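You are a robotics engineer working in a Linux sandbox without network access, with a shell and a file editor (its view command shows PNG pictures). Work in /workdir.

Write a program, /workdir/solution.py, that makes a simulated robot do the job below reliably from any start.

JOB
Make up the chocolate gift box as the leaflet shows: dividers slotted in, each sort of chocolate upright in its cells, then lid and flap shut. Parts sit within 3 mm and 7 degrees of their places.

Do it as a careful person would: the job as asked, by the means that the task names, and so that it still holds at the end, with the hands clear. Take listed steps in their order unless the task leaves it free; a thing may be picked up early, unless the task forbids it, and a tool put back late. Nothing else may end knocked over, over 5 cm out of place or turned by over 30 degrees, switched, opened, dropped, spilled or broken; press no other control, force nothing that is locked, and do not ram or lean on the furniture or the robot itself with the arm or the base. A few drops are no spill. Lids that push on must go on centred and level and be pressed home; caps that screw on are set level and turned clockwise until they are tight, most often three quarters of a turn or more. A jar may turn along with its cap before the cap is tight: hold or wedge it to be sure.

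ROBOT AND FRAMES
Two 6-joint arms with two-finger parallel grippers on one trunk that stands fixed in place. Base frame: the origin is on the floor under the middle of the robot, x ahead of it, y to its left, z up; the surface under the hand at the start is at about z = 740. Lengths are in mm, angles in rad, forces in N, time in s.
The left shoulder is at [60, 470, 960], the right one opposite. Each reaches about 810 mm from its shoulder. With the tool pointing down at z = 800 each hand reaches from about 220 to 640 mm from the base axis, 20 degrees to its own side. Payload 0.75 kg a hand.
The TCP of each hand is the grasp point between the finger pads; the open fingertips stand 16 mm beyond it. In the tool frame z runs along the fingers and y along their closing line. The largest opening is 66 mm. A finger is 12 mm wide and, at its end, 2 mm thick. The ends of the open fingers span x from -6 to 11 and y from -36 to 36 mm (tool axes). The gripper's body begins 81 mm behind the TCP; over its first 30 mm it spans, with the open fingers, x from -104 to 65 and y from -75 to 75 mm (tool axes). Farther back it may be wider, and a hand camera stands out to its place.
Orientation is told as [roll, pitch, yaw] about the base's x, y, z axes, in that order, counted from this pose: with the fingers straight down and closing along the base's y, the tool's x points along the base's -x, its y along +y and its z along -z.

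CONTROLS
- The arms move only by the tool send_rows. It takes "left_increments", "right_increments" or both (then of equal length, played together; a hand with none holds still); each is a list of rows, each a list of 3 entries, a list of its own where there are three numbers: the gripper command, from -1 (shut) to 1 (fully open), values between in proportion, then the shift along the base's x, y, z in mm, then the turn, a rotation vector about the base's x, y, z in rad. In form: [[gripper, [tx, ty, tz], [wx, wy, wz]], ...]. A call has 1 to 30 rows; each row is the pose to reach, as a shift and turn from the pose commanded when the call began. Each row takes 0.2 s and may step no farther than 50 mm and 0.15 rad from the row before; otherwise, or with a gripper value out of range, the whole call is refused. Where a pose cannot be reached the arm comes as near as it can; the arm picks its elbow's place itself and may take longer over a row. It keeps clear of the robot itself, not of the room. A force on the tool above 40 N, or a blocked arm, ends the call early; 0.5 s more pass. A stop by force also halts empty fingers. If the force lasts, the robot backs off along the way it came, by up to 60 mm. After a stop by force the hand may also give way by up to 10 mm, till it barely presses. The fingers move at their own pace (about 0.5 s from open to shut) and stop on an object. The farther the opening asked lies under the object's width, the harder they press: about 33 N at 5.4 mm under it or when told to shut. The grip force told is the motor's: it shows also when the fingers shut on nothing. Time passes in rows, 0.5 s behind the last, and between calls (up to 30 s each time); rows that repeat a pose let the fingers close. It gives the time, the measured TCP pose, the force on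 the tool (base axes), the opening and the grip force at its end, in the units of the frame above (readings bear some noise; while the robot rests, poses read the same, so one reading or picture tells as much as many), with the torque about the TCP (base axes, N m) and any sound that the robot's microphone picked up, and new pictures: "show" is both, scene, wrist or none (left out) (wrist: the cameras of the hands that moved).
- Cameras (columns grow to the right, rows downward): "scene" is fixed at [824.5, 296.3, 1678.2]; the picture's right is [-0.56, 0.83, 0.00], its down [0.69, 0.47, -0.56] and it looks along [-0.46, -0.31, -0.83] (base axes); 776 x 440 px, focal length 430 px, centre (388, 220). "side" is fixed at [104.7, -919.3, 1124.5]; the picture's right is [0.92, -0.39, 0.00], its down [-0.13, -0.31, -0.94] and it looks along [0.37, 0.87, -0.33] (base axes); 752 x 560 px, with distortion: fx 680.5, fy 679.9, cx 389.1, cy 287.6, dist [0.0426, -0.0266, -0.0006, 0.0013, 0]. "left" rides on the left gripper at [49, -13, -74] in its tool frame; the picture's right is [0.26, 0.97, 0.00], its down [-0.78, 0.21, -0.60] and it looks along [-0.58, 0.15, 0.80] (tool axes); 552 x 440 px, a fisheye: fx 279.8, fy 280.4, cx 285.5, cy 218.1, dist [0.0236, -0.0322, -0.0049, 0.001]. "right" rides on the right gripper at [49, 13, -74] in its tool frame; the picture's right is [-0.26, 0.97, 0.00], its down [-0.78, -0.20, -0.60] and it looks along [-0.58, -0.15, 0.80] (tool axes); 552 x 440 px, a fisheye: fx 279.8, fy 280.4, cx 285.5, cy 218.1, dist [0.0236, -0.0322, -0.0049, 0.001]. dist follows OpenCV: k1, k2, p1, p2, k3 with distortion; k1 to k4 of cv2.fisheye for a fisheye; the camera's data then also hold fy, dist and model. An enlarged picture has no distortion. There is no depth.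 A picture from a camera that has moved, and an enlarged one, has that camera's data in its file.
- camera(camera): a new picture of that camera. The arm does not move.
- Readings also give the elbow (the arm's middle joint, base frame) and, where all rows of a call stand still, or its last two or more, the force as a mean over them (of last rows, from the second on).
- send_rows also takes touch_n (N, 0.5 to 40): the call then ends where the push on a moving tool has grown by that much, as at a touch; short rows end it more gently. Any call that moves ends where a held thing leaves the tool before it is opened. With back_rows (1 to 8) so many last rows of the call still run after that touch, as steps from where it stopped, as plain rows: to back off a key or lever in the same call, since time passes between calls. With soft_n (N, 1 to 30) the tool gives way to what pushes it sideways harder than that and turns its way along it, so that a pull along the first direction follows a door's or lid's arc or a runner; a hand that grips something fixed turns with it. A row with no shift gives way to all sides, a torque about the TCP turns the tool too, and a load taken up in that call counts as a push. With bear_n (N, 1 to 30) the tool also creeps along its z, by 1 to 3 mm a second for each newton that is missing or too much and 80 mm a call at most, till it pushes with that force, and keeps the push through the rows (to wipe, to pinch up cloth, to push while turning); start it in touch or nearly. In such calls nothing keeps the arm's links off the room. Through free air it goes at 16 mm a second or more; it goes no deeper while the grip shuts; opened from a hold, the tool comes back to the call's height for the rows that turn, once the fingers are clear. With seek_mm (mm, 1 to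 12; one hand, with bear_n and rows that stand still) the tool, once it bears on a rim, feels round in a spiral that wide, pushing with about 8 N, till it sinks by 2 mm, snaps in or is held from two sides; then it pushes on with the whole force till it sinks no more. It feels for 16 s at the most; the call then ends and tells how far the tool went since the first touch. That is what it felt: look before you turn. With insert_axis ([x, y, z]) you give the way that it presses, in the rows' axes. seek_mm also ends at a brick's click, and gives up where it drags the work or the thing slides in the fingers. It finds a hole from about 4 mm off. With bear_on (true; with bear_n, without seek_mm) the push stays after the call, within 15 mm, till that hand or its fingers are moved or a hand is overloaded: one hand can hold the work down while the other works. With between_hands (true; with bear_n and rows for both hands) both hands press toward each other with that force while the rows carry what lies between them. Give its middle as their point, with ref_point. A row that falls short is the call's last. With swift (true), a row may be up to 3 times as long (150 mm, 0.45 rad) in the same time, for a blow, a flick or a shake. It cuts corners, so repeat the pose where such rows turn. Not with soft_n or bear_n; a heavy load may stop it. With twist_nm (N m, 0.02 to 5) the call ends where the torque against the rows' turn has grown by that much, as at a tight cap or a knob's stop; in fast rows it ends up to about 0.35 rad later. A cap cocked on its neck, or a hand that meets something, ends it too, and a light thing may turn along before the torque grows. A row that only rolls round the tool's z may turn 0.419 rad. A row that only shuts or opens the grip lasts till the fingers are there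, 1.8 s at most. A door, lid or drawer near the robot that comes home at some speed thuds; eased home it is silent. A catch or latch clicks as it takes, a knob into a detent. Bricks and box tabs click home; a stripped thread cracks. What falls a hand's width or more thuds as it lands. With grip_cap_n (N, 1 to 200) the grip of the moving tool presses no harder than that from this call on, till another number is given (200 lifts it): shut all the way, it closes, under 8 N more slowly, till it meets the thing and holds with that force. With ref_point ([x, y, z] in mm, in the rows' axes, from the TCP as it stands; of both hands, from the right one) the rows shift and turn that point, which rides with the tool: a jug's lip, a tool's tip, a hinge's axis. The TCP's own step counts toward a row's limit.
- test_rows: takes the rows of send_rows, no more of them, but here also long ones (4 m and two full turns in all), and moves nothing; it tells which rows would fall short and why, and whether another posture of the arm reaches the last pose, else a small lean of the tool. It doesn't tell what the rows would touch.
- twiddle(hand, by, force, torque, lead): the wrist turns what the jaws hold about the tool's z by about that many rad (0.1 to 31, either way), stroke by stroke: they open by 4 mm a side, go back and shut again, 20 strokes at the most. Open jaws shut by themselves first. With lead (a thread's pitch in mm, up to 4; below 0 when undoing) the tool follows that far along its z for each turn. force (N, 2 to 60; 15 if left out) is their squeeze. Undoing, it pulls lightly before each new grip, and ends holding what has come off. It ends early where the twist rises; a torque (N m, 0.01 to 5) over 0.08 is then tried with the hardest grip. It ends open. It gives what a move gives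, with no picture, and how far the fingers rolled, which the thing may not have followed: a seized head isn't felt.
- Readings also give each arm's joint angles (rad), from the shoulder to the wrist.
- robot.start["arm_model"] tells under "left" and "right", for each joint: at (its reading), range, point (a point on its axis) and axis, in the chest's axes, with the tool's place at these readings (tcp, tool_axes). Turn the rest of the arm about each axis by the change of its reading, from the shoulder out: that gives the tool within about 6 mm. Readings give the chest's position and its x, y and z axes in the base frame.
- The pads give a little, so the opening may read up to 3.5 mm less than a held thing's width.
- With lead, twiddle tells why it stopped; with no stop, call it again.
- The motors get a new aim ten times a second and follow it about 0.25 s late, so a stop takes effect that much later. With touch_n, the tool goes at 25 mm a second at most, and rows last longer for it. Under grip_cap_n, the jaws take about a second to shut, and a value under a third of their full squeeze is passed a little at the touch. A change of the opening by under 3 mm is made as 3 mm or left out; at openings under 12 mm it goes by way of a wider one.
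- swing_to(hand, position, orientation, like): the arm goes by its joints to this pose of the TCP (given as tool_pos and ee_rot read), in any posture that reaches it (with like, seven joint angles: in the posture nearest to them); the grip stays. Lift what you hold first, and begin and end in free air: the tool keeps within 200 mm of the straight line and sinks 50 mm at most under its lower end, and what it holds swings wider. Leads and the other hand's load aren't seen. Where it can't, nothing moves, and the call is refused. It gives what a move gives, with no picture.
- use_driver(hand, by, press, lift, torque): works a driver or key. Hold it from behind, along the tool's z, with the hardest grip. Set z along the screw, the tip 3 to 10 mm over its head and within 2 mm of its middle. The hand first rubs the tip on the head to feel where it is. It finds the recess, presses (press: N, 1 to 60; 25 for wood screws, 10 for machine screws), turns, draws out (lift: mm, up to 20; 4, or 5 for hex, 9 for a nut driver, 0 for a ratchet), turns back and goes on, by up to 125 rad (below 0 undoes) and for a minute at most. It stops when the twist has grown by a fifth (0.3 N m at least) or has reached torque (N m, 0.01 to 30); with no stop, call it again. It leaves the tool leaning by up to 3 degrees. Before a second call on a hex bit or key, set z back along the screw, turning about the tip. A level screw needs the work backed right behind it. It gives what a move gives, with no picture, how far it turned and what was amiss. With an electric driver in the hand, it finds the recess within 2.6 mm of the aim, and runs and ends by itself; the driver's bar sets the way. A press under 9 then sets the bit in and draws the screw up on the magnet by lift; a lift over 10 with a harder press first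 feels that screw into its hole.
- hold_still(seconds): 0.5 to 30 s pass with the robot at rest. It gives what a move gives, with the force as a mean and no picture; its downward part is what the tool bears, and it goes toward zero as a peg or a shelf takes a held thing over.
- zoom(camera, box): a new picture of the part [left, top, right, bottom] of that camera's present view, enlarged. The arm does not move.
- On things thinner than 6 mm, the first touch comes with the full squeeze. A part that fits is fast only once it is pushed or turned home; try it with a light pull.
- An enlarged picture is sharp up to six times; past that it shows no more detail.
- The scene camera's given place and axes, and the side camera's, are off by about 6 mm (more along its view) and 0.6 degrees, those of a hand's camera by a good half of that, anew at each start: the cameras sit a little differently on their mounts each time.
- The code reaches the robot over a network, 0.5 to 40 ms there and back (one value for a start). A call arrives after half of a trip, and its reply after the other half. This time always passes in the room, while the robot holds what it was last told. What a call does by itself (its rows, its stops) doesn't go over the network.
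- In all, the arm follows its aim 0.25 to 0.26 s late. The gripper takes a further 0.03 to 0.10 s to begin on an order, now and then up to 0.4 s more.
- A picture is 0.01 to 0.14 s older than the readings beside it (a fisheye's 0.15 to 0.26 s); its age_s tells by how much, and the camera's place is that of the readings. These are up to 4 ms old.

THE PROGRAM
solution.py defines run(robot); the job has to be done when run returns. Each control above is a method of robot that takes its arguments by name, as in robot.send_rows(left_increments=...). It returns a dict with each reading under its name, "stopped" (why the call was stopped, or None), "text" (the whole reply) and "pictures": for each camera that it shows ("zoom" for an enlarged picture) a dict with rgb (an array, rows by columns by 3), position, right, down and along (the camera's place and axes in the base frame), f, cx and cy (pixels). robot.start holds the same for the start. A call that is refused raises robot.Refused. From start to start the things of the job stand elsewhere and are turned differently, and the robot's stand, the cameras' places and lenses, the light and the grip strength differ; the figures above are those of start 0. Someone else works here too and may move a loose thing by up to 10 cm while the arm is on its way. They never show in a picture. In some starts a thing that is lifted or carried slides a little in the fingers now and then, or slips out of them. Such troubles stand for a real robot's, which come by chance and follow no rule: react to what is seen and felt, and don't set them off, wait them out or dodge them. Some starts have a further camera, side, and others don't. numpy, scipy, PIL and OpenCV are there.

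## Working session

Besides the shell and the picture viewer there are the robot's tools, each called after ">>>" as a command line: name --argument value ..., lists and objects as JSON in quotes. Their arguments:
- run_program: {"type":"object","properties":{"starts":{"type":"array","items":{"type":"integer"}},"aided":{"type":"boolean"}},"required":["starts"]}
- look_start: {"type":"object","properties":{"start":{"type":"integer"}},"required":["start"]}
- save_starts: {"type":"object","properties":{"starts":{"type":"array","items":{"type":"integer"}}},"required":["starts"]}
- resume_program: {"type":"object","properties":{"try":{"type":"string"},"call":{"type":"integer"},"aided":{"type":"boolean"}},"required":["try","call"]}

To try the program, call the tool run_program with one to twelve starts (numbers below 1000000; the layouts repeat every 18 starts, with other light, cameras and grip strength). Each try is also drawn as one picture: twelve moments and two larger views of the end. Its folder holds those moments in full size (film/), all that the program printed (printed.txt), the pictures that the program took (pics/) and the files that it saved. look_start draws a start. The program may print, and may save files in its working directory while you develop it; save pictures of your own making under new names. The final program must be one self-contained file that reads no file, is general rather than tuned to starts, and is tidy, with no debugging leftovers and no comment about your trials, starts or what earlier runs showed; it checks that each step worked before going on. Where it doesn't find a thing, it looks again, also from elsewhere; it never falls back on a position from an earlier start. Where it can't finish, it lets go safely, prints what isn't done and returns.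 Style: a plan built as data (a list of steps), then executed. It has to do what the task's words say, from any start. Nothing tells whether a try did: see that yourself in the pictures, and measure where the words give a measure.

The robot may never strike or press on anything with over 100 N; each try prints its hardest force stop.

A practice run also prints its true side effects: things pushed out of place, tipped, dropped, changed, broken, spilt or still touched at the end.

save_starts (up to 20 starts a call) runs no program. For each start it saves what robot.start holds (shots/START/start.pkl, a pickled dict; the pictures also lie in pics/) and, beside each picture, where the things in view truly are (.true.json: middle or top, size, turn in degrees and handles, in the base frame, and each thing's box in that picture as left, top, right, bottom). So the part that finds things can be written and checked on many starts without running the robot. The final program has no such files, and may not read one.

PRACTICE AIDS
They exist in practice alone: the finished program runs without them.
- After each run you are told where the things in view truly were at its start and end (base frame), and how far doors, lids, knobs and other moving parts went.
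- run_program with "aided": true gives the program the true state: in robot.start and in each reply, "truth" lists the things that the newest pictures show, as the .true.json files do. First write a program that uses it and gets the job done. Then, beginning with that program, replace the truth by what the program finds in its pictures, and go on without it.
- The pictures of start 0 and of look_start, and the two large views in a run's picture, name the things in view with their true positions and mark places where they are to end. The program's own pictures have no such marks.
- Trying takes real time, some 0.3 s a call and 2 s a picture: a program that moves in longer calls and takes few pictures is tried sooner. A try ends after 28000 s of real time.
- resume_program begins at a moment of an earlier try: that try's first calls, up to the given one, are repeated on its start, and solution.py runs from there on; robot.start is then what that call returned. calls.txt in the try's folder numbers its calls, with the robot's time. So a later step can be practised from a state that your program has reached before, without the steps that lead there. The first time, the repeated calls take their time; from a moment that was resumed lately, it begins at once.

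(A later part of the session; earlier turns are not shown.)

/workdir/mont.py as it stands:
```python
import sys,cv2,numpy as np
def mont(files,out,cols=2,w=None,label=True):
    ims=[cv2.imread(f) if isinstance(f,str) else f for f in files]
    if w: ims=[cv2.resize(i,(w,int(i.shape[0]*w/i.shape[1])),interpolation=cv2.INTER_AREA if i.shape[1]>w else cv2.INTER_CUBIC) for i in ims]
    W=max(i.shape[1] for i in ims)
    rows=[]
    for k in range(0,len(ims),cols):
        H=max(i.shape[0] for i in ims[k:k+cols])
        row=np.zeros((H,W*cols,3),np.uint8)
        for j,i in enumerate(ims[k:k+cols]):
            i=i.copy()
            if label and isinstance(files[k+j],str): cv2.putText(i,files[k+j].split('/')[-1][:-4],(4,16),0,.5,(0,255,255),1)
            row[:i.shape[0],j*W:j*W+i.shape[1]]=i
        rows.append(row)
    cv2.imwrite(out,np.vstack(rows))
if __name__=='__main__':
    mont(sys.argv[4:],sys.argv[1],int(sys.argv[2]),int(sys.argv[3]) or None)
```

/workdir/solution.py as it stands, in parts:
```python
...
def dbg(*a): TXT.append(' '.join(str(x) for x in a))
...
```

>>> run_program --starts '[327,318,322,324,321,317]' --aided true

```text
start 327: the program ran to its end; ended at 1349 s after 715 calls; force stops 0; side effects: none; picture: runs/054_start327/film.png
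truly, at the start (base frame, mm): chocolate gift box middle [481.0, 5.0, 757.0], turned 111.0 degrees; long divider middle [594.0, 266.0, 766.0], turned -92.0 degrees; long divider middle [552.0, 268.0, 766.0], turned -92.0 degrees; short divider middle [510.0, 269.0, 766.0], turned -92.0 degrees; short divider middle [468.0, 271.0, 766.0], turned -92.0 degrees; short divider middle [426.0, 272.0, 766.0], turned -92.0 degrees; foiled chocolate middle [397.0, -148.0, 768.0], turned -178.0 degrees; star chocolate middle [499.0, -271.0, 767.0], turned 63.0 degrees; nut chocolate middle [360.0, -411.0, 752.0], turned 116.0 degrees; star chocolate middle [446.0, -157.0, 767.0], turned -104.0 degrees; nut chocolate middle [440.0, -241.0, 767.0], turned -76.0 degrees; foiled chocolate middle [558.0, -252.0, 768.0], turned -48.0 degrees; foiled chocolate middle [367.0, -311.0, 753.0], turned 113.0 degrees; nut chocolate middle [479.0, -350.0, 767.0], turned 162.0 degrees; star chocolate middle [650.0, -240.0, 753.0], turned 105.0 degrees; nut chocolate middle [618.0, -432.0, 753.0], turned -163.0 degrees
truly, at the end (base frame, mm): chocolate gift box middle [341.0, 49.0, 757.0], turned -30.0 degrees; long divider middle [331.0, 32.0, 755.0], turned -30.0 degrees; long divider middle [352.0, 67.0, 755.0], turned -30.0 degrees; short divider middle [306.0, 69.0, 755.0], turned 60.0 degrees; short divider middle [376.0, 28.0, 755.0], turned 60.0 degrees; short divider middle [341.0, 49.0, 755.0], turned 60.0 degrees; foiled chocolate middle [311.0, 114.0, 757.0], turned -29.0 degrees; star chocolate middle [415.0, 53.0, 756.0], turned 92.0 degrees; nut chocolate middle [395.0, 19.0, 756.0], turned 132.0 degrees; star chocolate middle [345.0, 96.0, 756.0], turned 1.0 degrees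; nut chocolate middle [381.0, 72.0, 756.0], turned -15.0 degrees; foiled chocolate middle [374.0, -17.0, 757.0], turned -124.0 degrees; foiled chocolate middle [358.0, 38.0, 757.0], turned 130.0 degrees; nut chocolate middle [289.0, 79.0, 756.0], turned -79.0 degrees; star chocolate middle [650.0, -240.0, 753.0], turned 105.0 degrees; nut chocolate middle [618.0, -432.0, 753.0], turned -163.0 degrees

start 318: the program ran to its end; ended at 1674 s after 860 calls; force stops 0; side effects: none; picture: runs/054_start318/film.png
truly, at the start (base frame, mm): chocolate gift box middle [407.0, 43.0, 757.0], turned 33.0 degrees; long divider middle [542.0, 330.0, 766.0], turned -99.0 degrees; long divider middle [501.0, 337.0, 766.0], turned -99.0 degrees; short divider middle [460.0, 343.0, 766.0], turned -99.0 degrees; short divider middle [418.0, 350.0, 766.0], turned -99.0 degrees; short divider middle [377.0, 357.0, 766.0], turned -99.0 degrees; foiled chocolate middle [301.0, -182.0, 754.0], turned 90.0 degrees; star chocolate middle [506.0, -319.0, 767.0], turned 27.0 degrees; nut chocolate middle [377.0, -308.0, 767.0], turned -60.0 degrees; star chocolate middle [476.0, -452.0, 753.0], turned 11.0 degrees; nut chocolate middle [404.0, -104.0, 753.0], turned 179.0 degrees; foiled chocolate middle [452.0, -295.0, 768.0], turned -123.0 degrees; foiled chocolate middle [559.0, -332.0, 768.0], turned -92.0 degrees; nut chocolate middle [321.0, -374.0, 752.0], turned -16.0 degrees; star chocolate middle [293.0, -325.0, 753.0], turned -95.0 degrees; nut chocolate middle [596.0, -200.0, 753.0], turned 95.0 degrees
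truly, at the end (base frame, mm): chocolate gift box middle [354.0, 38.0, 757.0], turned -29.0 degrees; long divider middle [344.0, 21.0, 755.0], turned -29.0 degrees; long divider middle [364.0, 56.0, 755.0], turned -29.0 degrees; short divider middle [318.0, 58.0, 755.0], turned -119.0 degrees; short divider middle [354.0, 38.0, 755.0], turned -119.0 degrees; short divider middle [389.0, 19.0, 755.0], turned -119.0 degrees; foiled chocolate middle [386.0, -28.0, 757.0], turned -100.0 degrees; star chocolate middle [426.0, 44.0, 756.0], turned 60.0 degrees; nut chocolate middle [347.0, -141.0, 767.0], turned -136.0 degrees; star chocolate middle [476.0, -452.0, 753.0], turned 11.0 degrees; nut chocolate middle [326.0, 425.0, 754.0], turned 165.0 degrees; foiled chocolate middle [337.0, 47.0, 757.0], turned -107.0 degrees; foiled chocolate middle [372.0, 26.0, 757.0], turned -135.0 degrees; nut chocolate middle [393.0, 63.0, 756.0], turned -179.0 degrees; star chocolate middle [282.0, 31.0, 756.0], turned 118.0 degrees; nut chocolate middle [300.0, 69.0, 756.0], turned 160.0 degrees
pack chocolate 4: the right arm stopped: stopped in row 20 (right hand): the held thing left the tool; the commanded pose is now the measured one

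start 322: the program ran to its end; ended at 1674 s after 833 calls; force stops 0; side effects: none; picture: runs/054_start322/film.png
truly, at the start (base frame, mm): chocolate gift box middle [394.0, 142.0, 757.0], turned 110.0 degrees; long divider middle [537.0, 427.0, 766.0], turned -81.0 degrees; long divider middle [496.0, 420.0, 766.0], turned -81.0 degrees; short divider middle [454.0, 414.0, 766.0], turned -81.0 degrees; short divider middle [413.0, 407.0, 766.0], turned -81.0 degrees; short divider middle [371.0, 401.0, 766.0], turned -81.0 degrees; foiled chocolate middle [470.0, -132.0, 768.0], turned -94.0 degrees; star chocolate middle [604.0, -187.0, 753.0], turned -85.0 degrees; nut chocolate middle [526.0, -260.0, 767.0], turned 20.0 degrees; star chocolate middle [344.0, -69.0, 767.0], turned -137.0 degrees; nut chocolate middle [390.0, 10.0, 753.0], turned 2.0 degrees; foiled chocolate middle [464.0, -214.0, 768.0], turned -143.0 degrees; foiled chocolate middle [576.0, -261.0, 753.0], turned -5.0 degrees; nut chocolate middle [383.0, -302.0, 767.0], turned -73.0 degrees; star chocolate middle [311.0, -344.0, 753.0], turned -34.0 degrees; nut chocolate middle [563.0, -20.0, 753.0], turned 3.0 degrees
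truly, at the end (base frame, mm): chocolate gift box middle [347.0, 122.0, 757.0], turned -45.0 degrees; long divider middle [332.0, 108.0, 755.0], turned -45.0 degrees; long divider middle [361.0, 137.0, 755.0], turned -45.0 degrees; short divider middle [318.0, 151.0, 755.0], turned -135.0 degrees; short divider middle [347.0, 122.0, 755.0], turned 45.0 degrees; short divider middle [376.0, 94.0, 755.0], turned 45.0 degrees; foiled chocolate middle [333.0, 196.0, 757.0], turned 100.0 degrees; star chocolate middle [604.0, -187.0, 753.0], turned -85.0 degrees; nut chocolate middle [303.0, 165.0, 756.0], turned 118.0 degrees; star chocolate middle [359.0, 167.0, 756.0], turned 28.0 degrees; nut chocolate middle [417.0, -365.0, 753.0], turned 150.0 degrees; foiled chocolate middle [332.0, 137.0, 757.0], turned -52.0 degrees; foiled chocolate middle [360.0, 109.0, 757.0], turned 70.0 degrees; nut chocolate middle [387.0, 138.0, 756.0], turned 29.0 degrees; star chocolate middle [311.0, -344.0, 753.0], turned -34.0 degrees; nut chocolate middle [392.0, 78.0, 756.0], turned 153.0 degrees
pack chocolate 3: the right arm can't reach there

start 324: the program ran to its end; ended at 2725 s after 1225 calls; force stops 0; side effects: chocolates sweet is still touched; picture: runs/054_start324/film.png
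truly, at the start (base frame, mm): chocolate gift box middle [475.0, 35.0, 757.0], turned -80.0 degrees; long divider middle [532.0, 324.0, 766.0], turned -93.0 degrees; long divider middle [490.0, 326.0, 766.0], turned -93.0 degrees; short divider middle [448.0, 328.0, 766.0], turned -93.0 degrees; short divider middle [406.0, 330.0, 766.0], turned -93.0 degrees; short divider middle [365.0, 332.0, 766.0], turned -93.0 degrees; foiled chocolate middle [636.0, -386.0, 753.0], turned -88.0 degrees; star chocolate middle [476.0, -288.0, 767.0], turned 47.0 degrees; nut chocolate middle [491.0, -343.0, 767.0], turned 0.0 degrees; star chocolate middle [287.0, -111.0, 752.0], turned 23.0 degrees; nut chocolate middle [426.0, -252.0, 767.0], turned -105.0 degrees; foiled chocolate middle [310.0, -347.0, 753.0], turned 58.0 degrees; foiled chocolate middle [297.0, -467.0, 753.0], turned 146.0 degrees; nut chocolate middle [575.0, -321.0, 752.0], turned 78.0 degrees; star chocolate middle [382.0, -315.0, 767.0], turned 129.0 degrees; nut chocolate middle [278.0, -242.0, 752.0], turned -123.0 degrees
truly, at the end (base frame, mm): chocolate gift box middle [354.0, -125.0, 773.0], turned -77.0 degrees; long divider middle [334.0, -130.0, 772.0], turned -77.0 degrees; long divider middle [373.0, -121.0, 769.0], turned -77.0 degrees; short divider middle [345.0, -86.0, 765.0], turned -168.0 degrees; short divider middle [353.0, -125.0, 770.0], turned -168.0 degrees; short divider middle [363.0, -164.0, 776.0], turned -168.0 degrees; foiled chocolate middle [636.0, -386.0, 753.0], turned -88.0 degrees; star chocolate middle [294.0, -70.0, 796.0], turned -144.0 degrees; nut chocolate middle [345.0, -65.0, 763.0], turned 56.0 degrees; star chocolate middle [308.0, -195.0, 753.0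], turned 3.0 degrees; nut chocolate middle [403.0, -134.0, 772.0], turned -62.0 degrees; foiled chocolate middle [361.0, -142.0, 775.0], turned -18.0 degrees; foiled chocolate middle [297.0, -467.0, 753.0], turned 146.0 degrees; nut chocolate middle [575.0, -321.0, 752.0], turned 78.0 degrees; star chocolate middle [412.0, -174.0, 778.0], turned 111.0 degrees; nut chocolate middle [278.0, -242.0, 752.0], turned -123.0 degrees
draw the box near: the box isn't where it was
pack chocolate 3: the right arm stopped: stopped in row 19 (right hand): the held thing left the tool; the commanded pose is now the measured one
pack chocolate 6: the foil chocolate isn't where it was
pack chocolate 7: the star chocolate isn't where it was
pack chocolate 7: the box isn't where it was
pack chocolate 7: the box isn't where it was
pack chocolate 7: the box isn't where it was
pack chocolate 7: the foil chocolate can't be centred
pack chocolate 7: the box isn't where it was

start 321: the program ran to its end; ended at 1540 s after 808 calls; force stops 0; side effects: none; picture: runs/054_start321/film.png
truly, at the start (base frame, mm): chocolate gift box middle [398.0, 46.0, 757.0], turned -166.0 degrees; long divider middle [485.0, 337.0, 766.0], turned -91.0 degrees; long divider middle [443.0, 337.0, 766.0], turned -91.0 degrees; short divider middle [401.0, 338.0, 766.0], turned -91.0 degrees; short divider middle [359.0, 338.0, 766.0], turned -91.0 degrees; short divider middle [317.0, 339.0, 766.0], turned -91.0 degrees; foiled chocolate middle [380.0, -390.0, 753.0], turned -178.0 degrees; star chocolate middle [458.0, -232.0, 767.0], turned 12.0 degrees; nut chocolate middle [407.0, -309.0, 767.0], turned -127.0 degrees; star chocolate middle [336.0, -127.0, 767.0],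 turned -90.0 degrees; nut chocolate middle [388.0, -182.0, 767.0], turned 57.0 degrees; foiled chocolate middle [272.0, -361.0, 753.0], turned 172.0 degrees; foiled chocolate middle [507.0, -320.0, 768.0], turned -20.0 degrees; nut chocolate middle [540.0, -249.0, 752.0], turned -1.0 degrees; star chocolate middle [325.0, -221.0, 767.0], turned 53.0 degrees; nut chocolate middle [427.0, -32.0, 752.0], turned -87.0 degrees
truly, at the end (base frame, mm): chocolate gift box middle [333.0, 48.0, 757.0], turned -30.0 degrees; long divider middle [323.0, 30.0, 755.0], turned -30.0 degrees; long divider middle [343.0, 65.0, 755.0], turned -31.0 degrees; short divider middle [333.0, 48.0, 755.0], turned -121.0 degrees; short divider middle [298.0, 68.0, 755.0], turned 60.0 degrees; short divider middle [368.0, 27.0, 755.0], turned 60.0 degrees; foiled chocolate middle [380.0, -390.0, 753.0], turned -178.0 degrees; star chocolate middle [259.0, 43.0, 756.0], turned 118.0 degrees; nut chocolate middle [385.0, 15.0, 756.0], turned 150.0 degrees; star chocolate middle [336.0, 94.0, 756.0], turned 76.0 degrees; nut chocolate middle [370.0, 73.0, 756.0], turned 68.0 degrees; foiled chocolate middle [316.0, 56.0, 757.0], turned 97.0 degrees; foiled chocolate middle [301.0, 114.0, 757.0], turned 86.0 degrees; nut chocolate middle [280.0, 78.0, 756.0], turned 89.0 degrees; star chocolate middle [406.0, 52.0, 756.0], turned 69.0 degrees; nut chocolate middle [427.0, -32.0, 752.0], turned -87.0 degrees
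the left fingertips don't stand out in the picture
slot in divider 5 (short): no short divider is within reach

start 317: the program ran to its end; ended at 1989 s after 933 calls; force stops 0; side effects: none; picture: runs/054_start317/film.png
truly, at the start (base frame, mm): chocolate gift box middle [411.0, 86.0, 757.0], turned 77.0 degrees; long divider middle [542.0, 342.0, 766.0], turned -96.0 degrees; long divider middle [500.0, 347.0, 766.0], turned -96.0 degrees; short divider middle [459.0, 351.0, 766.0], turned -96.0 degrees; short divider middle [417.0, 356.0, 766.0], turned -96.0 degrees; short divider middle [375.0, 360.0, 766.0], turned -96.0 degrees; foiled chocolate middle [450.0, -189.0, 768.0], turned -90.0 degrees; star chocolate middle [534.0, -235.0, 767.0], turned -178.0 degrees; nut chocolate middle [315.0, -276.0, 753.0], turned -88.0 degrees; star chocolate middle [618.0, -84.0, 752.0], turned 46.0 degrees; nut chocolate middle [495.0, -138.0, 767.0], turned 126.0 degrees; foiled chocolate middle [559.0, -308.0, 768.0], turned 162.0 degrees; foiled chocolate middle [582.0, -252.0, 753.0], turned -74.0 degrees; nut chocolate middle [305.0, -329.0, 753.0], turned 91.0 degrees; star chocolate middle [379.0, -306.0, 767.0], turned -10.0 degrees; nut chocolate middle [347.0, -182.0, 767.0], turned -21.0 degrees
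truly, at the end (base frame, mm): chocolate gift box middle [349.0, 116.0, 757.0], turned -31.0 degrees; long divider middle [339.0, 98.0, 755.0], turned -31.0 degrees; long divider middle [360.0, 133.0, 755.0], turned -31.0 degrees; short divider middle [314.0, 137.0, 755.0], turned 59.0 degrees; short divider middle [384.0, 95.0, 755.0], turned 59.0 degrees; short divider middle [349.0, 116.0, 755.0], turned 59.0 degrees; foiled chocolate middle [317.0, 182.0, 757.0], turned -103.0 degrees; star chocolate middle [353.0, 161.0, 756.0], turned 168.0 degrees; nut chocolate middle [401.0, 85.0, 756.0], turned -151.0 degrees; star chocolate middle [618.0, -84.0, 752.0], turned 46.0 degrees; nut chocolate middle [388.0, 140.0, 756.0], turned -129.0 degrees; foiled chocolate middle [366.0, 105.0, 757.0], turned -157.0 degrees; foiled chocolate middle [332.0, 132.0, 757.0], turned 29.0 degrees; nut chocolate middle [305.0, -329.0, 753.0], turned 91.0 degrees; star chocolate middle [422.0, 120.0, 756.0], turned 50.0 degrees; nut chocolate middle [297.0, 147.0, 756.0], turned 69.0 degrees
slot in divider 1 (long): the long divider isn't where it was
slot in divider 2 (long): the long divider isn't where it was
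slot in divider 2 (long): the long divider isn't where it was
```

```bash
cd /workdir && cp solution_052.py solution.py; cat > dsum.py <<'E'
import re,sys
for s in sys.argv[1:]:
    L=open(f'runs/{s}/dbg.txt').read().split('\n')
    for j,l in enumerate(L):
        if l.startswith('DRAW'):
            row=[l.split(' call')[0][5:].replace(' 0. ]',']')]
            for m in L[j+1:]:
                m=m.strip()
                if m.startswith('settle'): row.append(re.sub(r' +[\d.]+ *\]',']',m.split(' call')[0][7:].replace('right ','R').replace('left ','L')))
                if m.startswith('grip'): row.append('g'+m.split()[3])
                if m.startswith('RESULT'): row.append('to'+m.split(' to')[1].split('calls')[0]+m.split('box')[1].split('dsag')[0]);break
                if m.startswith(('DRAW','==','placed','see')) and len(row)>2 and not m.startswith('placed'): row.append('!');break
            print(s[-3:],re.sub(' +',' ',' '.join(row)).replace('[ ','[')[:200])
E
python3 dsum.py 054_start{327,318,322,324,321,317}
```

```text
327 0 [-4.3 3.1 ] L2 [0.4 1.2] L2 [0.5 0.1] g26.2 L3 [0.6 0.] g30.2 L0 [1.1 0.8] g50.2 to [0.6 0.1] [1. -1.6 -0.1] 
327 1 [-1.6 1.9 ] to [-1.3 1.1] [3.7 -3.4 0.3] 
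327 5 [-5.2 6. ] L2 [0.8 1.] L4 [2.2 3.5] g26.9 g18.7 L0 [0.6 1.7] g49.6 to [-1.5 1.6] [6. -2.8 0.1] 
327 5 [-1.6 1.6 ] L3 [0.5 0.] L1 [0.7 0.] g26.0 L1 [0.2 0.1] g29.2 L0 [1. 0.3] g50.2 to [-0.5 0.5] [-1. -2.8 -0. ] 
327 2 [0.3 -3.9 ] L2 [0.4 0.1] L4 [3. 1.8] g26.0 L2 [0.4 0.3] g30.0 L0 [1.3 0.2] g50.0 to [1.5 -0.7] [-2.6 0.4 0.3] 
327 3 [1.4 4.5] L5 [0.9 0.2] L4 [1.1 1.] g24.1 L4 [0.2 0.3] g27.9 L0 [1.7 1.8] g50.0 to [-0. 0.3] [-5.8 -4.3 0.3] 
327 6 [2.5 2.5] R6 [0.8 2.3] R4 [1.2 1.] g26.0 R4 [0.2 1.] g29.2 R0 [3.7 2.3] g50.2 to [-0.2 -0.5] [0.7 -0.5 0. ] 
327 11 [4.5 -0.8 ] R3 [0.6 0.8] R2 [0.5 0.3] g26.2 R4 [0.2 0.] g30.2 R0 [2.8 1.1] g50.2 to [0.6 0.2] [-0.2 -0.9 -0.5] 
327 4 [3.2 -1.3 ] L2 [0.7 2.] L4 [2.4 2.4] g25.0 g4.0 L0 [0.2 0.4] g50.0 to [-1.5 -3.3] [3.6 -1.5 0.3] 
327 4 [-1.6 -3.4 ] L4 [0.8 0.] L4 [1.4 1.8] g26.2 L4 [0.2 0.3] g29.2 L0 [1.9 0.6] g50.2 to [0.4 -0.1] [-0.1 4.7 -0.1] 
327 7 [1.7 2.8] R5 [0.6 0.4] R4 [0.7 1.6] g26.2 R4 [0.1 0.5] g30.2 R0 [2. 2.2] g50.2 to [0.6 1.6] [-0.2 -1.3 -0.2] 
318 0 [3.4 -2.6 ] L3 [0.8 1.2] L4 [1.6 2.2] g24.5 L1 [0.5 0.7] g25.2 L0 [3.6 5.1] g50.2 to [1.5 -3.4] [3.5 -2.2 -0.1] 
318 0 [1.5 -3.5 ] L1 [0.5 0.4] L4 [1.8 1.5] g24.5 g7.9 L0 [1.6 3.] g49.7 to [0.7 -3.3] [4.4 -1.1 0.5] 
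318 0 [0.7 -3.3 ] L2 [0.7 0.3] L1 [0.7 0.7] g26.3 L2 [0.4 0.] g30.2 L0 [1.6 0.9] g50.2 to [0.1 0. ] [-0.6 -0.3 -0. ] 
318 1 [0.2 4. ] L3 [0.2 0.9] L4 [1. 1.5] g23.6 L4 [0.5 0.3] g27.5 L0 [1.2 5.8] g49.7 to [-2.3 -0. ] [0.1 -4.8 -0.1] 
318 1 [-2.2 -0.1 ] L1 [0.5 0.4] L2 [0.6 0.4] g23.9 L1 [0.4 0.4] g28.1 L0 [0.2 0.8] g50.0 to [-1. 0.3] [0.1 -0.3 -0.1] 
318 5 [-2.2 -2.3 ] L1 [0.8 1.1] L4 [1.2 0.5] g26.3 L3 [0.4 1.] g30.2 L0 [0.6 0.5] g50.2 to [0.2 -1. ] [-4.3 2.4 -0. ] 
318 2 [-0.4 -3.3 ] R1 [0.3 1.6] R1 [0.8 0.6] g26.3 R1 [0.3 0.7] g30.2 R0 [1.5 0.9] g50.2 to [1.6 0.2] [3.2 4.8 -0.4] 
318 6 [1.8 2.6] R3 [0.6 0.1] R4 [1.5 1.7] g26.3 R2 [0.5 1.1] g30.2 R0 [0.9 1.6] g50.2 to [0.3 -0.7] [-0.2 -0.9 -0.1] 
318 11 [1.9 1.9] R6 [0.7 0.3] R4 [2.2 2.3] g24.7 g4.0 R0 [2.2 3.9] g49.7 to [3. 4.1] [-6. 0.3 -0.2] 
318 11 [3. 4. 0.] R5 [0.3 0.3] R4 [1.1 3.1] g24.8 R6 [0.4 0.4] g27.2 R1 [2.7 0.4] g50.2 to [-1.2 -2.8] [-0.8 0. -0.2] 
318 11 [-1.3 -2.8 ] R3 [0.4 0.7] R4 [0.8 1.2] g26.3 R6 [3.1 3.5] g30.2 R0 [2.3 3.3] g50.2 to [-0.7 -2. ] [0.1 0.3 0.1] 
318 8 [-2.7 -2.7 ] R3 [0.4 0.2] R4 [1.6 2.9] g24.1 R6 [1.5 0.6] g28.3 R0 [3.7 1.2] g50.2 to [0.7 -3. ] [-0.1 1.1 -0.3] 
318 8 [0.6 -2.8 ] R3 [0.5 0.5] R4 [0.8 2.1] g23.9 R6 [0.3 1.6] g28.1 R0 [1. 1.] g50.0 to [1.2 -0.7] [-0.1 0.1 0.1] 
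322 1 [3.6 -1.9 ] L4 [0.7 0.7] L4 [1.3 1.5] g23.8 L5 [0.7 0.1] g27.9 L0 [3.6 1.3] g49.9 to [-0.8 -0.5] [5.5 0.8 0. ] 
322 0 [-2.8 3.4 ] L1 [0.3 0.9] L4 [1.8 1.5] g26.1 L2 [0.5 0.3] g30.2 L0 [1.7 3.7] g50.1 to [0.2 1.6] [4.1 -4.3 -0.3] 
322 5 [-3.5 2.9 ] L5 [1. 0.4] L2 [0.8 0.8] g26.0 L4 [0.6 0.] g30.0 L0 [1.3 0.8] g50.1 to [0.6 0.1] [3. -4.8 -0.4] 
322 2 [-1.1 -3.1 ] L6 [0.9 0.1] L4 [1.3 2.3] g26.3 L5 [0.4 0.9] g30.3 L0 [1.3 0.1] g50.3 to [-1.4 -1.5] [1.4 -4.9 0.1] 
322 4 [-3.2 2. ] L3 [0.4 0.4] L4 [0.3 1.9] g26.1 L4 [0.7 0.2] g30.2 L0 [1.1 0.2] g50.2 to [1. -0.5] [2.7 -5.5 -0.2] 
322 6 [2.4 -3. ] L5 [0.5 0.4] L4 [2.3 1.] g25.9 L6 [1.1 0.] g29.9 L0 [5. 2.2] g49.9 to [-0.7 -0.5] [2.2 -5.9 -0.3] 
322 11 [2.2 -2.7 ] L2 [0.1 0.1] L4 [0.9 0.9] g26.3 L4 [0.6 0.5] g30.3 L0 [0.9 0.9] g50.3 to [-0.4 0. ] [4.2 -5.9 0.1] 
322 7 [-1.5 -1.8 ] L4 [0.7 0.2] L4 [0.7 1.5] g26.3 L4 [0.6 0.8] g30.2 L0 [1.4 3.5] g50.2 to [-1.8 -1.5] [1.6 -5.2 0.3] 
322 7 [-1.8 -1.5 ] L4 [0.8 0.1] L4 [1.3 2.4] g26.3 L2 [0.3 0.3] g29.1 L1 [3. 1.1] g50.1 to [-2.3 -2.1] [-2.2 6.8 0.5] 
322 7 [-2.3 -2.1 ] L3 [0.3 0.4] L4 [2.8 1.8] g26.1 L4 [0.5 0.1] g30.2 L0 [0.4 0.4] g50.1 to [-1.7 -2.9] [8.1 -5.6 0.4] 
322 7 [-1.5 -2.9 ] L4 [0.7 0.1] L2 [0.7 0.2] g26.1 L6 [0.6 0.6] g30.2 L0 [1.3 0.3] g50.1 to [1.9 -0. ] [1.8 -0.1 0.2] 
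324 2 [-1.7 -2.6 ] L5 [0.5 0.3] L4 [1.2 2.3] g26.5 L6 [1. 1.9] g30.4 L0 [1.5 1.3] g50.4 to [-1.9 0.5] [-0.1 -5.7 -0.4] 
324 1 [-3.4 1.2 ] R2 [0.5 1.2] R4 [1.5 1.1] g23.9 R6 [0.3 0.3] g27.0 R0 [1.3 0.7] g50.0 to [-1.5 -0.2] [-0. -0.3 -0. ] 
324 3 [-1.7 -3.5 ] R3 [0.4 0.4] R4 [0.9 1.1] g24.2 R3 [0.4 0.] g28.1 R0 [2.1 1.1] g50.3 to [-0.8 0.1] [0.2 -1.1 -0. ] 
324 0 [2.1 -2.5 ] L6 [0.1 0.3] L4 [1. 2.2] g24.9 L3 [0.3 0.6] g26.5 L1 [1.5 1.3] g50.4 to [2.1 -1.1] [2.5 -5.3 0.1] 
324 0 [2.1 -1.2 ] L1 [0.3 0.9] L4 [1.9 2.5] g25.1 L5 [0.7 0.1] g27.2 L1 [1. 0.6] g50.1 to [-0. -0.7] [-0.4 -1.2 0.3] 
324 4 [-2.2 0.2 ] R6 [1.8 1.7] R4 [0.9 0.5] g26.2 R2 [0.2 0.4] g30.2 R0 [1.2 0.2] g50.3 to [0.1 -0.2] [0.4 -1.3 -0.3] 
324 5 [-3.1 3.5 ] R3 [0.6 0.6] R4 [0.8 1.4] g26.3 R5 [0.3 0.2] g30.2 R0 [0.9 1.6] g50.3 to [-1.5 0.6] [0.4 0.7 0.3] 
324 6 [-4.7 1.3 ] R2 [0.5 0.4] R4 [1.7 2.4] g24.8 g12.0 R0 [2.1 2.6] g50.0 to [-3.8 0.6] [7.4 -1. 1.3] 
324 6 [-3.6 0.7 ] R4 [0.4 0.3] R4 [0.9 2.] g25.1 g16.2 R0 [1.9 3.6] g50.3 to [-4.5 4.1] [-2.4 -7. 0.4] 
324 6 [-4.5 4.2 ] R2 [0.7 1.] R4 [1.7 2.3] g24.8 g16.7 R0 [0.6 2.5] g49.7 to [-3.1 3.2] [8.5 -1.8 0.9] 
324 6 [-3.1 3.2 ] R3 [0.1 1.2] R2 [0.8 0.7] g25.2 g18.3 R0 [0.8 2.] g50.3 to [-3.6 4.3] [-2.3 -0.6 0.2] 
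324 6 [-3.6 4.3 ] R1 [0.2 0.9] R4 [1.5 2.5] g24.6 g4.8 R0 [1.6 1.5] g49.6 to [-2.5 3.2] [0.1 -5.8 1.2] 
321 1 [-3.7 2.5 ] L2 [0.5 0.7] L4 [0.9 1.8] g23.8 L6 [1.2 1.7] g27.9 L0 [0.9 1.8] g49.8 to [-2.5 -0.3] [3.6 -3.3 -0.1] 
321 1 [-2.4 -0.4 ] L1 [0.8 0.2] L4 [0.8 1.1] g23.8 L6 [1.6 2.] g27.9 L0 [0.8 0.8] g49.8 to [-2.4 -0.4] [0.3 0.4 -0. ] 
321 1 [-2.4 -0.4 ] L1 [0.6 0.3] L3 [0.4 0.2] g24.1 L4 [0.5 0.6] g27.2 L0 [1.6 1.8] g50.2 to [0.2 -0.2] [-0.7 -0.1 0. ] 
321 2 [-3.9 -2.3 ] L1 [0.5 1.3] L4 [0.4 1.9] g25.8 L5 [0.8 0.1] g28.9 L0 [0.5 1.1] g50.0 to [-0.9 -2.8] [-0.3 -2.8 -0. ] 
321 2 [-0.9 -2.8 ] L1 [0.5 0.7] L4 [1.2 2.4] g26.4 L4 [0.1 0.] g30.3 L0 [2.5 5.7] g50.3 to [-1.2 -0.5] [1.1 0.4 -0. ] 
321 3 [2.2 3.4] L2 [0.4 0.3] L4 [0.7 1.5] g24.0 L6 [0.8 1.5] g28.1 L0 [1.6 2.7] g50.0 to [-0.3 -0.4] [-1.7 0.4 -0.1] 
321 8 [-2.5 2.1 ] R1 [0.3 0.5] R4 [1.4 2.7] g23.6 R4 [0.5 0.9] g27.5 R0 [2.5 3.7] g49.6 to [2.5 -0.9] [5.3 2. -0.3] 
321 8 [2.5 -1. ] R2 [0.7 0.2] R4 [0.6 0.9] g24.5 R2 [0.4 0.4] g28.6 R0 [1.8 4.5] g49.5 to [-0.1 -0.3] [0. 0. 0.1] 
321 4 [-3.1 1.8 ] R1 [0.2 0.1] R4 [1.3 1.8] g26.0 R5 [0.7 1.2] g29.9 R0 [0.4 1.] g50.0 to [-0.1 -0.2] [0.1 0.3 -0.1] 
321 7 [-2.9 -2.8 ] R1 [0.6 0.4] R4 [2.8 3.6] g25.5 R6 [1.2 0.2] g26.5 R1 [2.8 2.9] g50.5 to [0.5 -2. ] [0.9 0.9 0.2] 
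321 0 [-3.4 3.2 ] L2 [0.1 1.5] L4 [0.4 1.7] g26.0 L3 [0.5 0.2] g30.1 L0 [1.3 1.1] g50.2 to [-1. -0.4] [2.8 -3.5 0.3] 
321 5 [2.4 -2.5 ] L1 [0.8 0.7] L4 [0.4 1.5] g26.2 L6 [0.6 1.1] g30.1 L0 [2.3 0.4] g50.2 to [1.3 -1.3] [-2.5 0.8 0.2] 
321 10 [-0.1 -2.2 ] R2 [0.2 1.] R3 [0.6 0.] g24.5 R6 [0.9 0.] g28.4 R0 [1.6 2.1] g50.3 to [-0.9 0.7] [-0. -0. -0.] 
317 2 [-0.7 -3.9 ] L1 [0.6 1.7] L4 [1.1 0.2] g26.4 L3 [0.4 0.1] g30.3 L0 [0.7 0.4] g50.4 to [0.4 0.5] [-3. -5.9 0.5] 
317 4 [-2.1 2.7 ] L1 [0.7 0.4] L4 [0.4 0.] g26.1 L2 [0.3 0.1] g30.0 L0 [1.8 1.5] g50.1 to [0.4 -0.4] [0.4 -3.1 0.3] 
317 0 [-1.8 1.2 ] L3 [0.7 0.6] L4 [0.6 1.8] g26.1 L4 [0.5 0.3] g30.3 L0 [0.3 0.8] g50.1 to [-0.1 -0.5] [0.2 -0.3 -0.1] 
317 1 [0.1 -3. ] L5 [1. 1.4] L4 [1.2 1.9] g23.7 L4 [0.5 0.8] g26.4 L0 [0.7 1.5] g49.5 to [-2.6 -1.5] [-0.2 -3.9 0.4] 
317 1 [-2.6 -1.4 ] L3 [0.6 1.1] L2 [0.6 0.2] g24.0 L2 [0.4 0.8] g27.9 L0 [0.9 0.3] g50.1 to [0. 0.1] [0.3 0.6 0.2] 
317 3 [-0.1 -2.8 ] L3 [0.5 1.2] L4 [2.2 2.1] g23.7 L6 [1.6 0.3] g27.9 L0 [0.9 3.6] g49.8 to [3. -0.4] [-11.7 -5. 0.6] 
317 3 [3. -0.1 ] L5 [0.5 0.6] L4 [0.5 1.1] g24.3 L2 [0.4 0.5] g28.2 L0 [1.1 0.1] g50.4 to [-1.2 1.1] [9.7 8. 0.8] 
317 5 [1.4 -2.4 ] L2 [0.4 1.] L4 [2. 2.] g28.8 L4 [0.6 0.7] g30.3 L0 [2. 0.] g50.4 to [-0.1 -1.4] [-0.5 -6. 0. ] 
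317 6 [-2.6 -3. ] L4 [0.5 0.3] L4 [1. 2.2] g24.6 g19.8 L0 [0.8 1.8] g49.8 to [-0.6 -0.4] [-1. -5.4 0.4] 
317 11 [1.2 3. ] R3 [0.6 0.7] R4 [0.9 0.3] g26.1 R4 [0.4 0.2] g30.0 R0 [1.2 2.1] g50.1 to [0.4 0.1] [-0.8 -0.2 0.2] 
317 7 [1.7 2.6] L3 [0.8 0.8] L3 [0.5 0.8] g25.8 L4 [0.6 0.5] g28.8 L0 [1.3 2.2] g49.8 to [-1. 1.] [0.3 1.7 1. ] 
```

```bash
cd /workdir && python3 - <<'E'
L=open('/workdir/runs/054_start324/dbg.txt').read().split('\n')
k=[i for i,l in enumerate(L) if l.startswith('RESULT 5 ')][0]
n=0
for l in L[k:]:
    if 'want' in l or (l.strip().startswith('placed') and '[]' in l): continue
    print(l.strip()[:150]);n+=1
    if n>95: break
E
```

```text
RESULT 5 right from [-3.1  3.5] to [-1.5  0.6] calls 20 box [0.4 0.7 0.3] dsag [ 0.  -1.  -0.6 -1.9 -0.8  1.8] w 50.3
placed 5 foil [-1.4  0.5] 1.0 1.2 [('nut ', [230.0, -40.0, 770.0], 13)]
placed 0 foil [-1.9  4.8] 0.94 1.2 [('foil', [333.0, -117.0, 775.0], 8)]
placed 2 nut [-1.7  4.9] 0.92 0.83 [('nut ', [405.0, -156.0, 774.0], 8)]
placed 3 star [-1.1  4.6] 0.77 0.55 [('star', [441.0, -176.0, 774.0], 8)]
placed 4 nut [-0.9  5.6] 0.91 1.0 [('nut ', [315.0, -153.0, 780.0], 8)]
placed 5 foil [-1.9  1.3] 0.99 1.2 [('star', [318.0, -180.0, 754.0], 175)]
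strays
see star [ 465.  -345.7  769.6] [ 0.   1.  -0.1] 1.876423306763627 9.7 ('right', np.float64(53.0), 44, np.False_)
settle right 1 [1.8 1.7 6.6] call 873
settle right 1 [0.8 0.1 2.8] call 874
grip right 0.0 26.0 5.8 [ 464.7 -331.8  780.8] call 875
hold [ 0.   0.2 -0.3] [52.5 49.9] 1.0 1
spot right [ 401.4 -358.6  757.7] [-0.1 -0.1  1. ]
settle right 1 [0.7 0.8 2.3] call 879
grip right 40.0 40.0 0.1 [ 404.7 -356.3  786.4] call 880
see star [ 402.8 -359.4  767.6] [-0. -0.  1.] 1.0294097187681928 1.7 ('right', np.float64(0.0), 44, np.False_)
settle right 1 [1.8 2.4 8.6] call 884
settle right 1 [0.7 0.7 7. ] call 885
grip right 0.0 25.1 4.9 [ 400.7 -360.5  787.7] call 886
hold [-2.5  0.  -1.3] [0.  0.8] 1.0 1
hold [-9.2 -0.9 -6.4] [ 0.8 36.6] 0.86 5
spot right [ 460. -360.  755.] [-0. -0.  1.]
settle right 1 [1.3 0.8 5. ] call 895
grip right 39.8 39.8 0.0 [ 461.8 -364.6  784.5] call 896
see star [ 459.5 -359.1  767.6] [ 0. -0.  1.] 1.430569353949636 1.8 ('right', np.float64(0.0), 44, np.False_)
settle right 1 [0.1 0.3 2.2] call 900
settle right 1 [0.5 0.4 2.5] call 901
grip right 0.0 24.8 5.3 [ 459.2 -360.2  789.6] call 902
hold [-0.7  0.1 -0.2] [0.  0.5] 1.0 1
settle right 1 [0.1 0.2 5.6] call 908
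grip right 38.8 38.8 0.0 [ 440.1 -360.5  790.7] call 909
placed 0 foil [-0.5  4.3] 0.89 1.2 [('foil', [360.0, -91.0, 771.0], 8)]
placed 2 nut [0.2 4. ] 0.93 0.95 [('nut ', [408.0, -158.0, 775.0], 8)]
placed 3 star [1.1 4.5] 0.82 0.55 [('star', [433.0, -191.0, 778.0], 8)]
placed 4 nut [1.  4.5] 0.73 1.0 [('nut ', [328.0, -116.0, 774.0], 8)]
placed 9 nut [-1.5  1.7] 0.31 -1.33 [('star', [317.0, -176.0, 754.0], 172)]
strays
see star [ 440.5 -359.3  767.6] [-0. -0.  1.] 1.0784248661125275 1.8 ('right', np.float64(0.0), 44, np.False_)
settle right 1 [0.2 1.1 2.5] call 958
settle right 1 [0.3 0.4 0.5] call 959
grip right 0.0 25.2 4.2 [ 440.3 -359.9  788.4] call 960
hold [-1.   0.1 -1. ] [0.  0.5] 1.0 1
settle right 1 [1.  1.9 5. ] call 966
grip right 39.1 39.1 0.1 [ 419.2 -321.1  790.3] call 967
placed 0 foil [-1.1  5. ] 0.76 1.16 [('foil', [401.0, -43.0, 762.0], 8)]
placed 2 nut [0.2 4.4] 0.92 0.96 [('nut ', [412.0, -124.0, 771.0], 8)]
placed 3 star [0.6 4.5] 0.87 0.57 [('star', [419.0, -164.0, 776.0], 8)]
placed 4 nut [1.2 4.3] 0.84 1.0 [('nut ', [360.0, -51.0, 764.0], 8)]
placed 11 foil [ 7.1 -4.3] 0.56 -1.1 [('star', [317.0, -176.0, 754.0], 172)]
strays
see star [ 432.2 -322.3  767.5] [-0.  0.  1.] 1.1522979538077607 1.8 ('right', np.float64(0.0), 44, np.False_)
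settle right 1 [0.8 1.5 9.8] call 1013
settle right 1 [0.4 0.6 7. ] call 1014
grip right 0.0 25.2 3.2 [ 432.5 -322.6  789.4] call 1015
hold [-0.1  0.1  0. ] [0.  0.5] 1.0 1
settle right 1 [1.9 0.7 3.5] call 1021
grip right 39.2 39.2 0.1 [ 401.4 -279.5  791.7] call 1022
placed 0 foil [-1.   4.3] 0.65 0.13 [('foil', [401.0, -43.0, 762.0], 8)]
placed 2 nut [0.2 4.4] 0.89 0.99 [('nut ', [412.0, -124.0, 771.0], 8)]
placed 3 star [0.7 4.4] 0.91 0.58 [('star', [419.0, -164.0, 776.0], 8)]
placed 4 nut [1.  4.4] 0.83 1.0 [('nut ', [360.0, -51.0, 764.0], 8)]
placed 11 foil [ 6.9 -4.4] 0.58 -1.1 [('star', [317.0, -176.0, 754.0], 172)]
strays foil[-61.  45.  23.]45
stray foil [-61.5  45.5  17.3] [-0.1  0.   1. ] [('nut ', [360.0, -51.0, 764.0], 8), ('foil', [401.0, -43.0, 762.0], 8)]
pinch 4.5 right [-2.3 -2.   6. ] [ 0.  0. -1.] along 0.1 29.5 27.0 True
settle right 3 [0.3 1.2 2. ] call 1066
settle right 2 [0.5 0.3 1.9] call 1068
grip right 0.0 26.0 5.3 [392.8 -39.5 784.9] call 1069
pinched 26.0 True [0.8 0.3 0. ]
hold [-3.2  0.5 -0.9] [-3.4  2.8] 0.98 1
hold [ 0.3  0.2 -0.4] [2.8 2.5] 0.92 1
settle right 2 [0.7 0.9 3.3] call 1075
settle right 3 [0.5 0.8 4.1] call 1079
cell [-0.5 -0.2  4.2  0.  -0.   0.2] 26.2 yaw 105
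grip right 29.8 30.2 0.1 [ 360.7 -125.5  801. ] call 1080
settle right 0 [1.3 0.2 5.1] call 1081
grip right 50.0 50.3 0.1 [ 360.5 -125.4  822.2] call 1082
placed 6 foil [-4.7  1.3] 0.98 1.2 [('foil', [370.0, -126.0, 775.0], 8)]
DRAW 6 [-4.7  1.3  0. ] call 1084 pic 312
placed 6 foil [-4.5  1.1] 1.0 1.2 [('foil', [370.0, -126.0, 775.0], 8)]
settle right 2 [0.5 0.4 3.9] call 1088
settle right 4 [1.7 2.4 6.8] call 1092
grip right 0.0 24.8 3.8 [ 365.1 -121.7  800.5] call 1093
grip right 12.1 12.0 0.0 [ 364.2 -127.9  805.6] call 1095
settle right 0 [ 2.1  2.6 13.6] call 1096
grip right 50.0 50.0 0.1 [ 362.9 -128.6  824. ] call 1097
placed 6 foil [-3.8  0.6] 0.95 1.2 [('foil', [369.0, -130.0, 775.0], 8)]
RESULT 6 right from [-4.7  1.3] to [-3.8  0.6] calls 15 box [ 7.4 -1.   1.3] dsag [ 1.3 -1.8 -8.9  1.1  8.   0.9] w 50.0
placed 6 foil [-3.6  0.7] 0.92 1.2 [('foil', [369.0, -130.0, 775.0], 8)]
DRAW 6 [-3.6  0.7  0. ] call 1100 pic 315
placed 6 foil [-4.2  0.9] 0.99 1.2 [('foil', [369.0, -130.0, 775.0], 8)]
settle right 4 [0.4 0.3 6.5] call 1107
settle right 4 [0.9 2.  1.9] call 1111
grip right 0.0 25.1 2.8 [ 360.1 -123.9  800.1] call 1112
grip right 15.8 16.2 0.2 [ 358.5 -126.8  805.2] call 1119
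```

View /workdir/runs/054_start324/film.png

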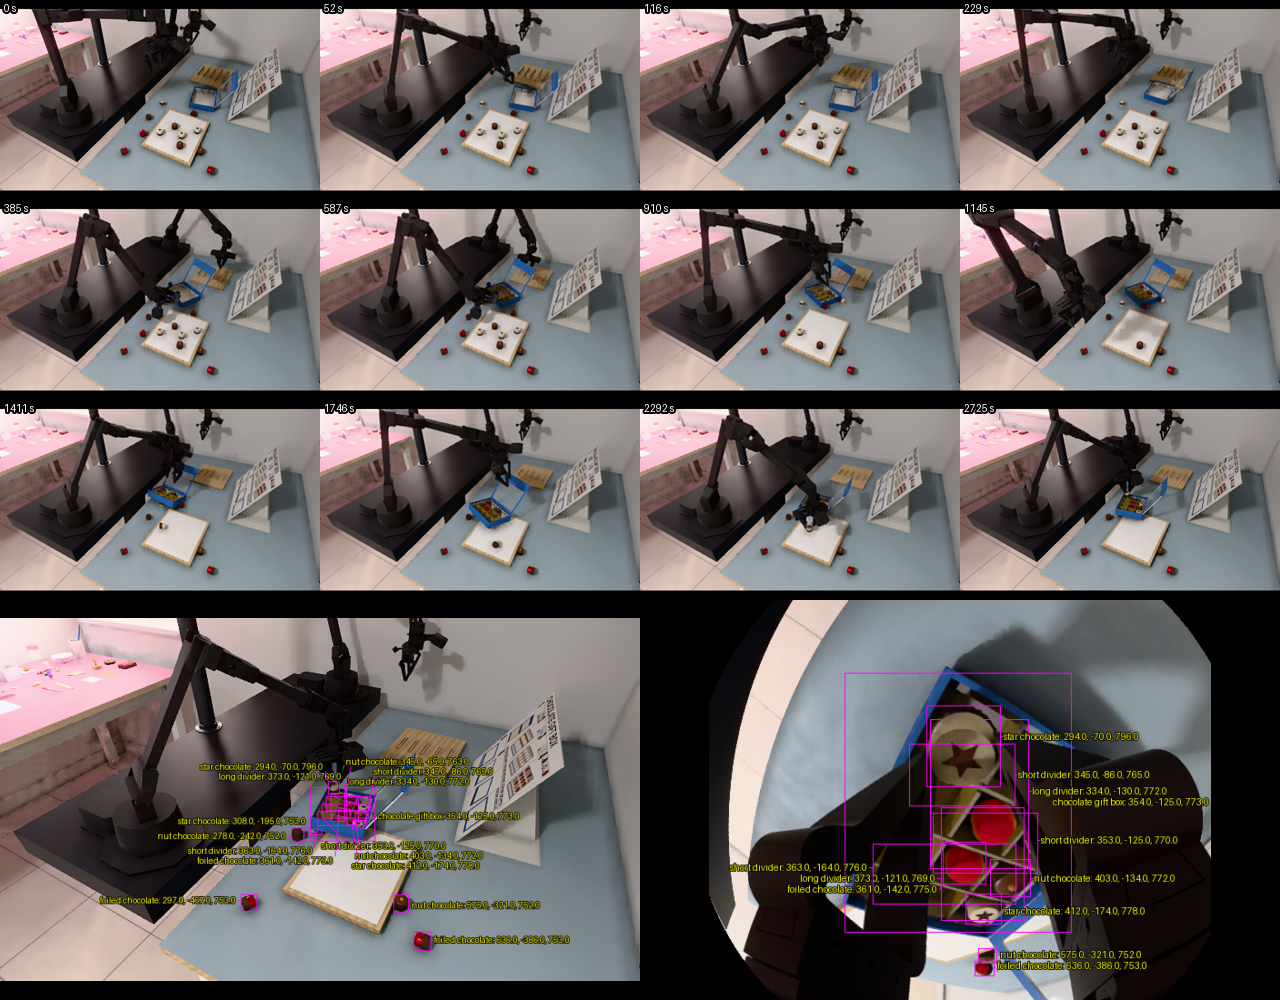

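```bash
cd /workdir && python3 - <<'E'
L=open('/workdir/runs/054_start324/dbg.txt').read().split('\n')
k=[i for i,l in enumerate(L) if l.startswith('RESULT 4 ')][0];j=[i for i,l in enumerate(L) if l.startswith('RESULT 5 ')][0]
for l in L[k:j]:
    if 'want' in l or (l.strip().startswith('placed') and '[]' in l): continue
    print(l.strip()[:150])
E
cat sh.py
```

```text
RESULT 4 right from [-2.2  0.2] to [ 0.1 -0.2] calls 20 box [ 0.4 -1.3 -0.3] dsag [-0.9 -3.   1.  -1.5 -0.7 -0.9] w 50.3
placed 4 nut [ 0.1 -0.3] 0.94 1.0 [('nut ', [299.0, 48.0, 756.0], 0)]
see foil [402.6 -74.7 757.6] [ 0.5  0.9 -0. ] 1.2548850688235689 18.5 ('right', np.float64(-90.0), 44, np.False_)
see foil [404.4 -74.1 757.3] [ 0.5  0.9 -0. ] -1.782364679134048 17.0 ('right', np.float64(-90.0), 44, np.False_)
settle right 1 [1.3 0.2 2. ] call 670
settle right 1 [0.7 0.2 2.7] call 671
grip right 0.0 33.5 5.0 [403.4 -73.8 768.9] call 672
hold [ -5.7  -1.6 -12.5] [ -90.  -138.6] 0.81 4
spot right [ 377.5 -209.5  773.6] [ 0.3  0.9 -0.2]
settle right 2 [1.  0.5 4.6] call 677
grip right 14.0 14.0 0.0 [ 376.8 -202.7  779. ] call 678
see star [468.3  13.5 754.6] [ 1.   0.  -0.1] 1.5157257159711435 21.0 ('right', np.float64(-97.0), 35, np.False_)
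settle right 1 [2.1 1.8 5.4] call 682
settle right 4 [0.6 0.6 7.1] call 686
grip right 0.0 26.0 4.5 [470.3   6.9 767.6] call 687
hold [-0.8  0.1 -0.5] [-97.5 -97.4] 0.99 1
spot right [ 351.3 -285.   768.5] [0.9 0.5 0. ]
settle right 1 [1.9 0.5 5.6] call 692
grip right 40.0 40.0 0.1 [ 363.8 -279.3  784.2] call 693
placed 0 foil [-1.5  4.9] 0.9 1.2 [('foil', [236.0, -1.0, 762.0], 14)]
placed 2 nut [-1.7  4.9] 0.79 0.67 [('nut ', [316.0, -16.0, 760.0], 14)]
placed 3 star [-1.   5.1] 0.85 0.52 [('star', [357.0, -24.0, 761.0], 14)]
placed 4 nut [-0.7  5.7] 0.86 1.0 [('nut ', [230.0, -40.0, 770.0], 14)]
placed 10 star [0.  2.1] 0.53 -0.51 [('star', [287.0, -112.0, 752.0], 180)]
strays
see foil [384.1 -81.2 753.9] [ 0. -0. -1.] -0.16530763035825657 17.9 ('right', np.float64(-157.0), 44, np.False_)
settle right 2 [1.3 0.6 3.8] call 752
settle right 4 [0.5 0.7 3.5] call 756
grip right 0.0 26.5 3.3 [388.5 -82.3 768.4] call 757
hold [-0.6 -0.   1.1] [-157.5 -158.3] 1.0 1
spot right [ 420.  -209.4  776.9] [-0.   0.9 -0.3]
settle right 1 [0.4 0.6 6.4] call 762
grip right 40.5 40.5 0.1 [ 420.3 -210.1  781.5] call 763
see foil [ 427.7 -204.9  768.5] [-0.  1.  0.] -0.5199407570922858 9.5 ('right', np.float64(-45.0), 44, np.False_)
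settle right 1 [2.  1.5 7.4] call 768
settle right 1 [0.4 0.4 5.9] call 769
grip right 0.0 26.2 5.2 [ 427.6 -190.6  777.3] call 770
hold [ 1.  -0.   0.3] [-45.  -45.5] 1.0 1
spot right [ 418.  -160.   757.7] [0.2 0.  1. ]
settle right 2 [1.  0.8 2.7] call 775
grip right 40.2 40.2 0.0 [ 414.7 -159.6  787.9] call 776
see foil [ 422.2 -156.7  768.7] [ 0. -0.  1.] 0.7309206656275364 1.5 ('right', np.float64(0.0), 44, np.False_)
settle right 1 [1.7 2.2 8.3] call 780
settle right 4 [0.8 0.  4.6] call 784
grip right 0.0 26.2 5.4 [ 421.4 -156.1  788.7] call 785
hold [-1.5 -0.  -0.8] [0.  0.8] 1.0 1
hold [ 0.2 -0.1  0.1] [0.8 0.3] 0.88 1
settle right 2 [0.6 1.  1.8] call 791
settle right 2 [0.6 0.2 3.4] call 794
cell [-0.2  0.6  4.8  0.1  0.1 -0.1] 26.2 yaw 135
grip right 29.8 30.2 0.0 [257.7 -46.3 795.6] call 795
settle right 0 [0.5 0.2 6.5] call 796
grip right 50.0 50.3 0.1 [258.4 -45.5 816.2] call 797
placed 5 foil [-3.1  3.5] 0.98 1.2 [('nut ', [230.0, -40.0, 770.0], 14)]
DRAW 5 [-3.1  3.5  0. ] call 799 pic 217
placed 5 foil [-2.8  3. ] 0.97 1.2 [('nut ', [230.0, -40.0, 770.0], 14)]
settle right 3 [0.6 0.6 5.5] call 804
settle right 4 [0.8 1.4 2.7] call 808
grip right 0.0 26.3 3.6 [256.9 -45.2 796.9] call 809
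settle right 5 [0.3 0.2 2.9] call 814
grip right 29.8 30.2 0.1 [259.4 -48.3 799.2] call 815
settle right 0 [0.9 1.6 8.3] call 816
grip right 50.0 50.3 0.0 [259.2 -47.7 818.6] call 817
placed 5 foil [-1.5  0.6] 1.0 1.2 [('nut ', [230.0, -40.0, 770.0], 13)]
# python3 sh.py RUN cols width n... : montage of logged pictures (n may be a:b)
import sys
exec(open('off.py').read())
d=load(sys.argv[1]);L=d['LOG'];ns=[]
for a in sys.argv[4:]:
    ns+=list(range(len(L)))[slice(*[int(x) if x else None for x in a.split(':')])] if ':' in a else [int(a)]
for n in ns: print(n,L[n]['hand'],L[n]['call'],L[n]['stack'][1:4])
os.system(f"python3 mont.py v/a.png {sys.argv[2]} {sys.argv[3]} "+' '.join(L[n]['file'] for n in ns))
```

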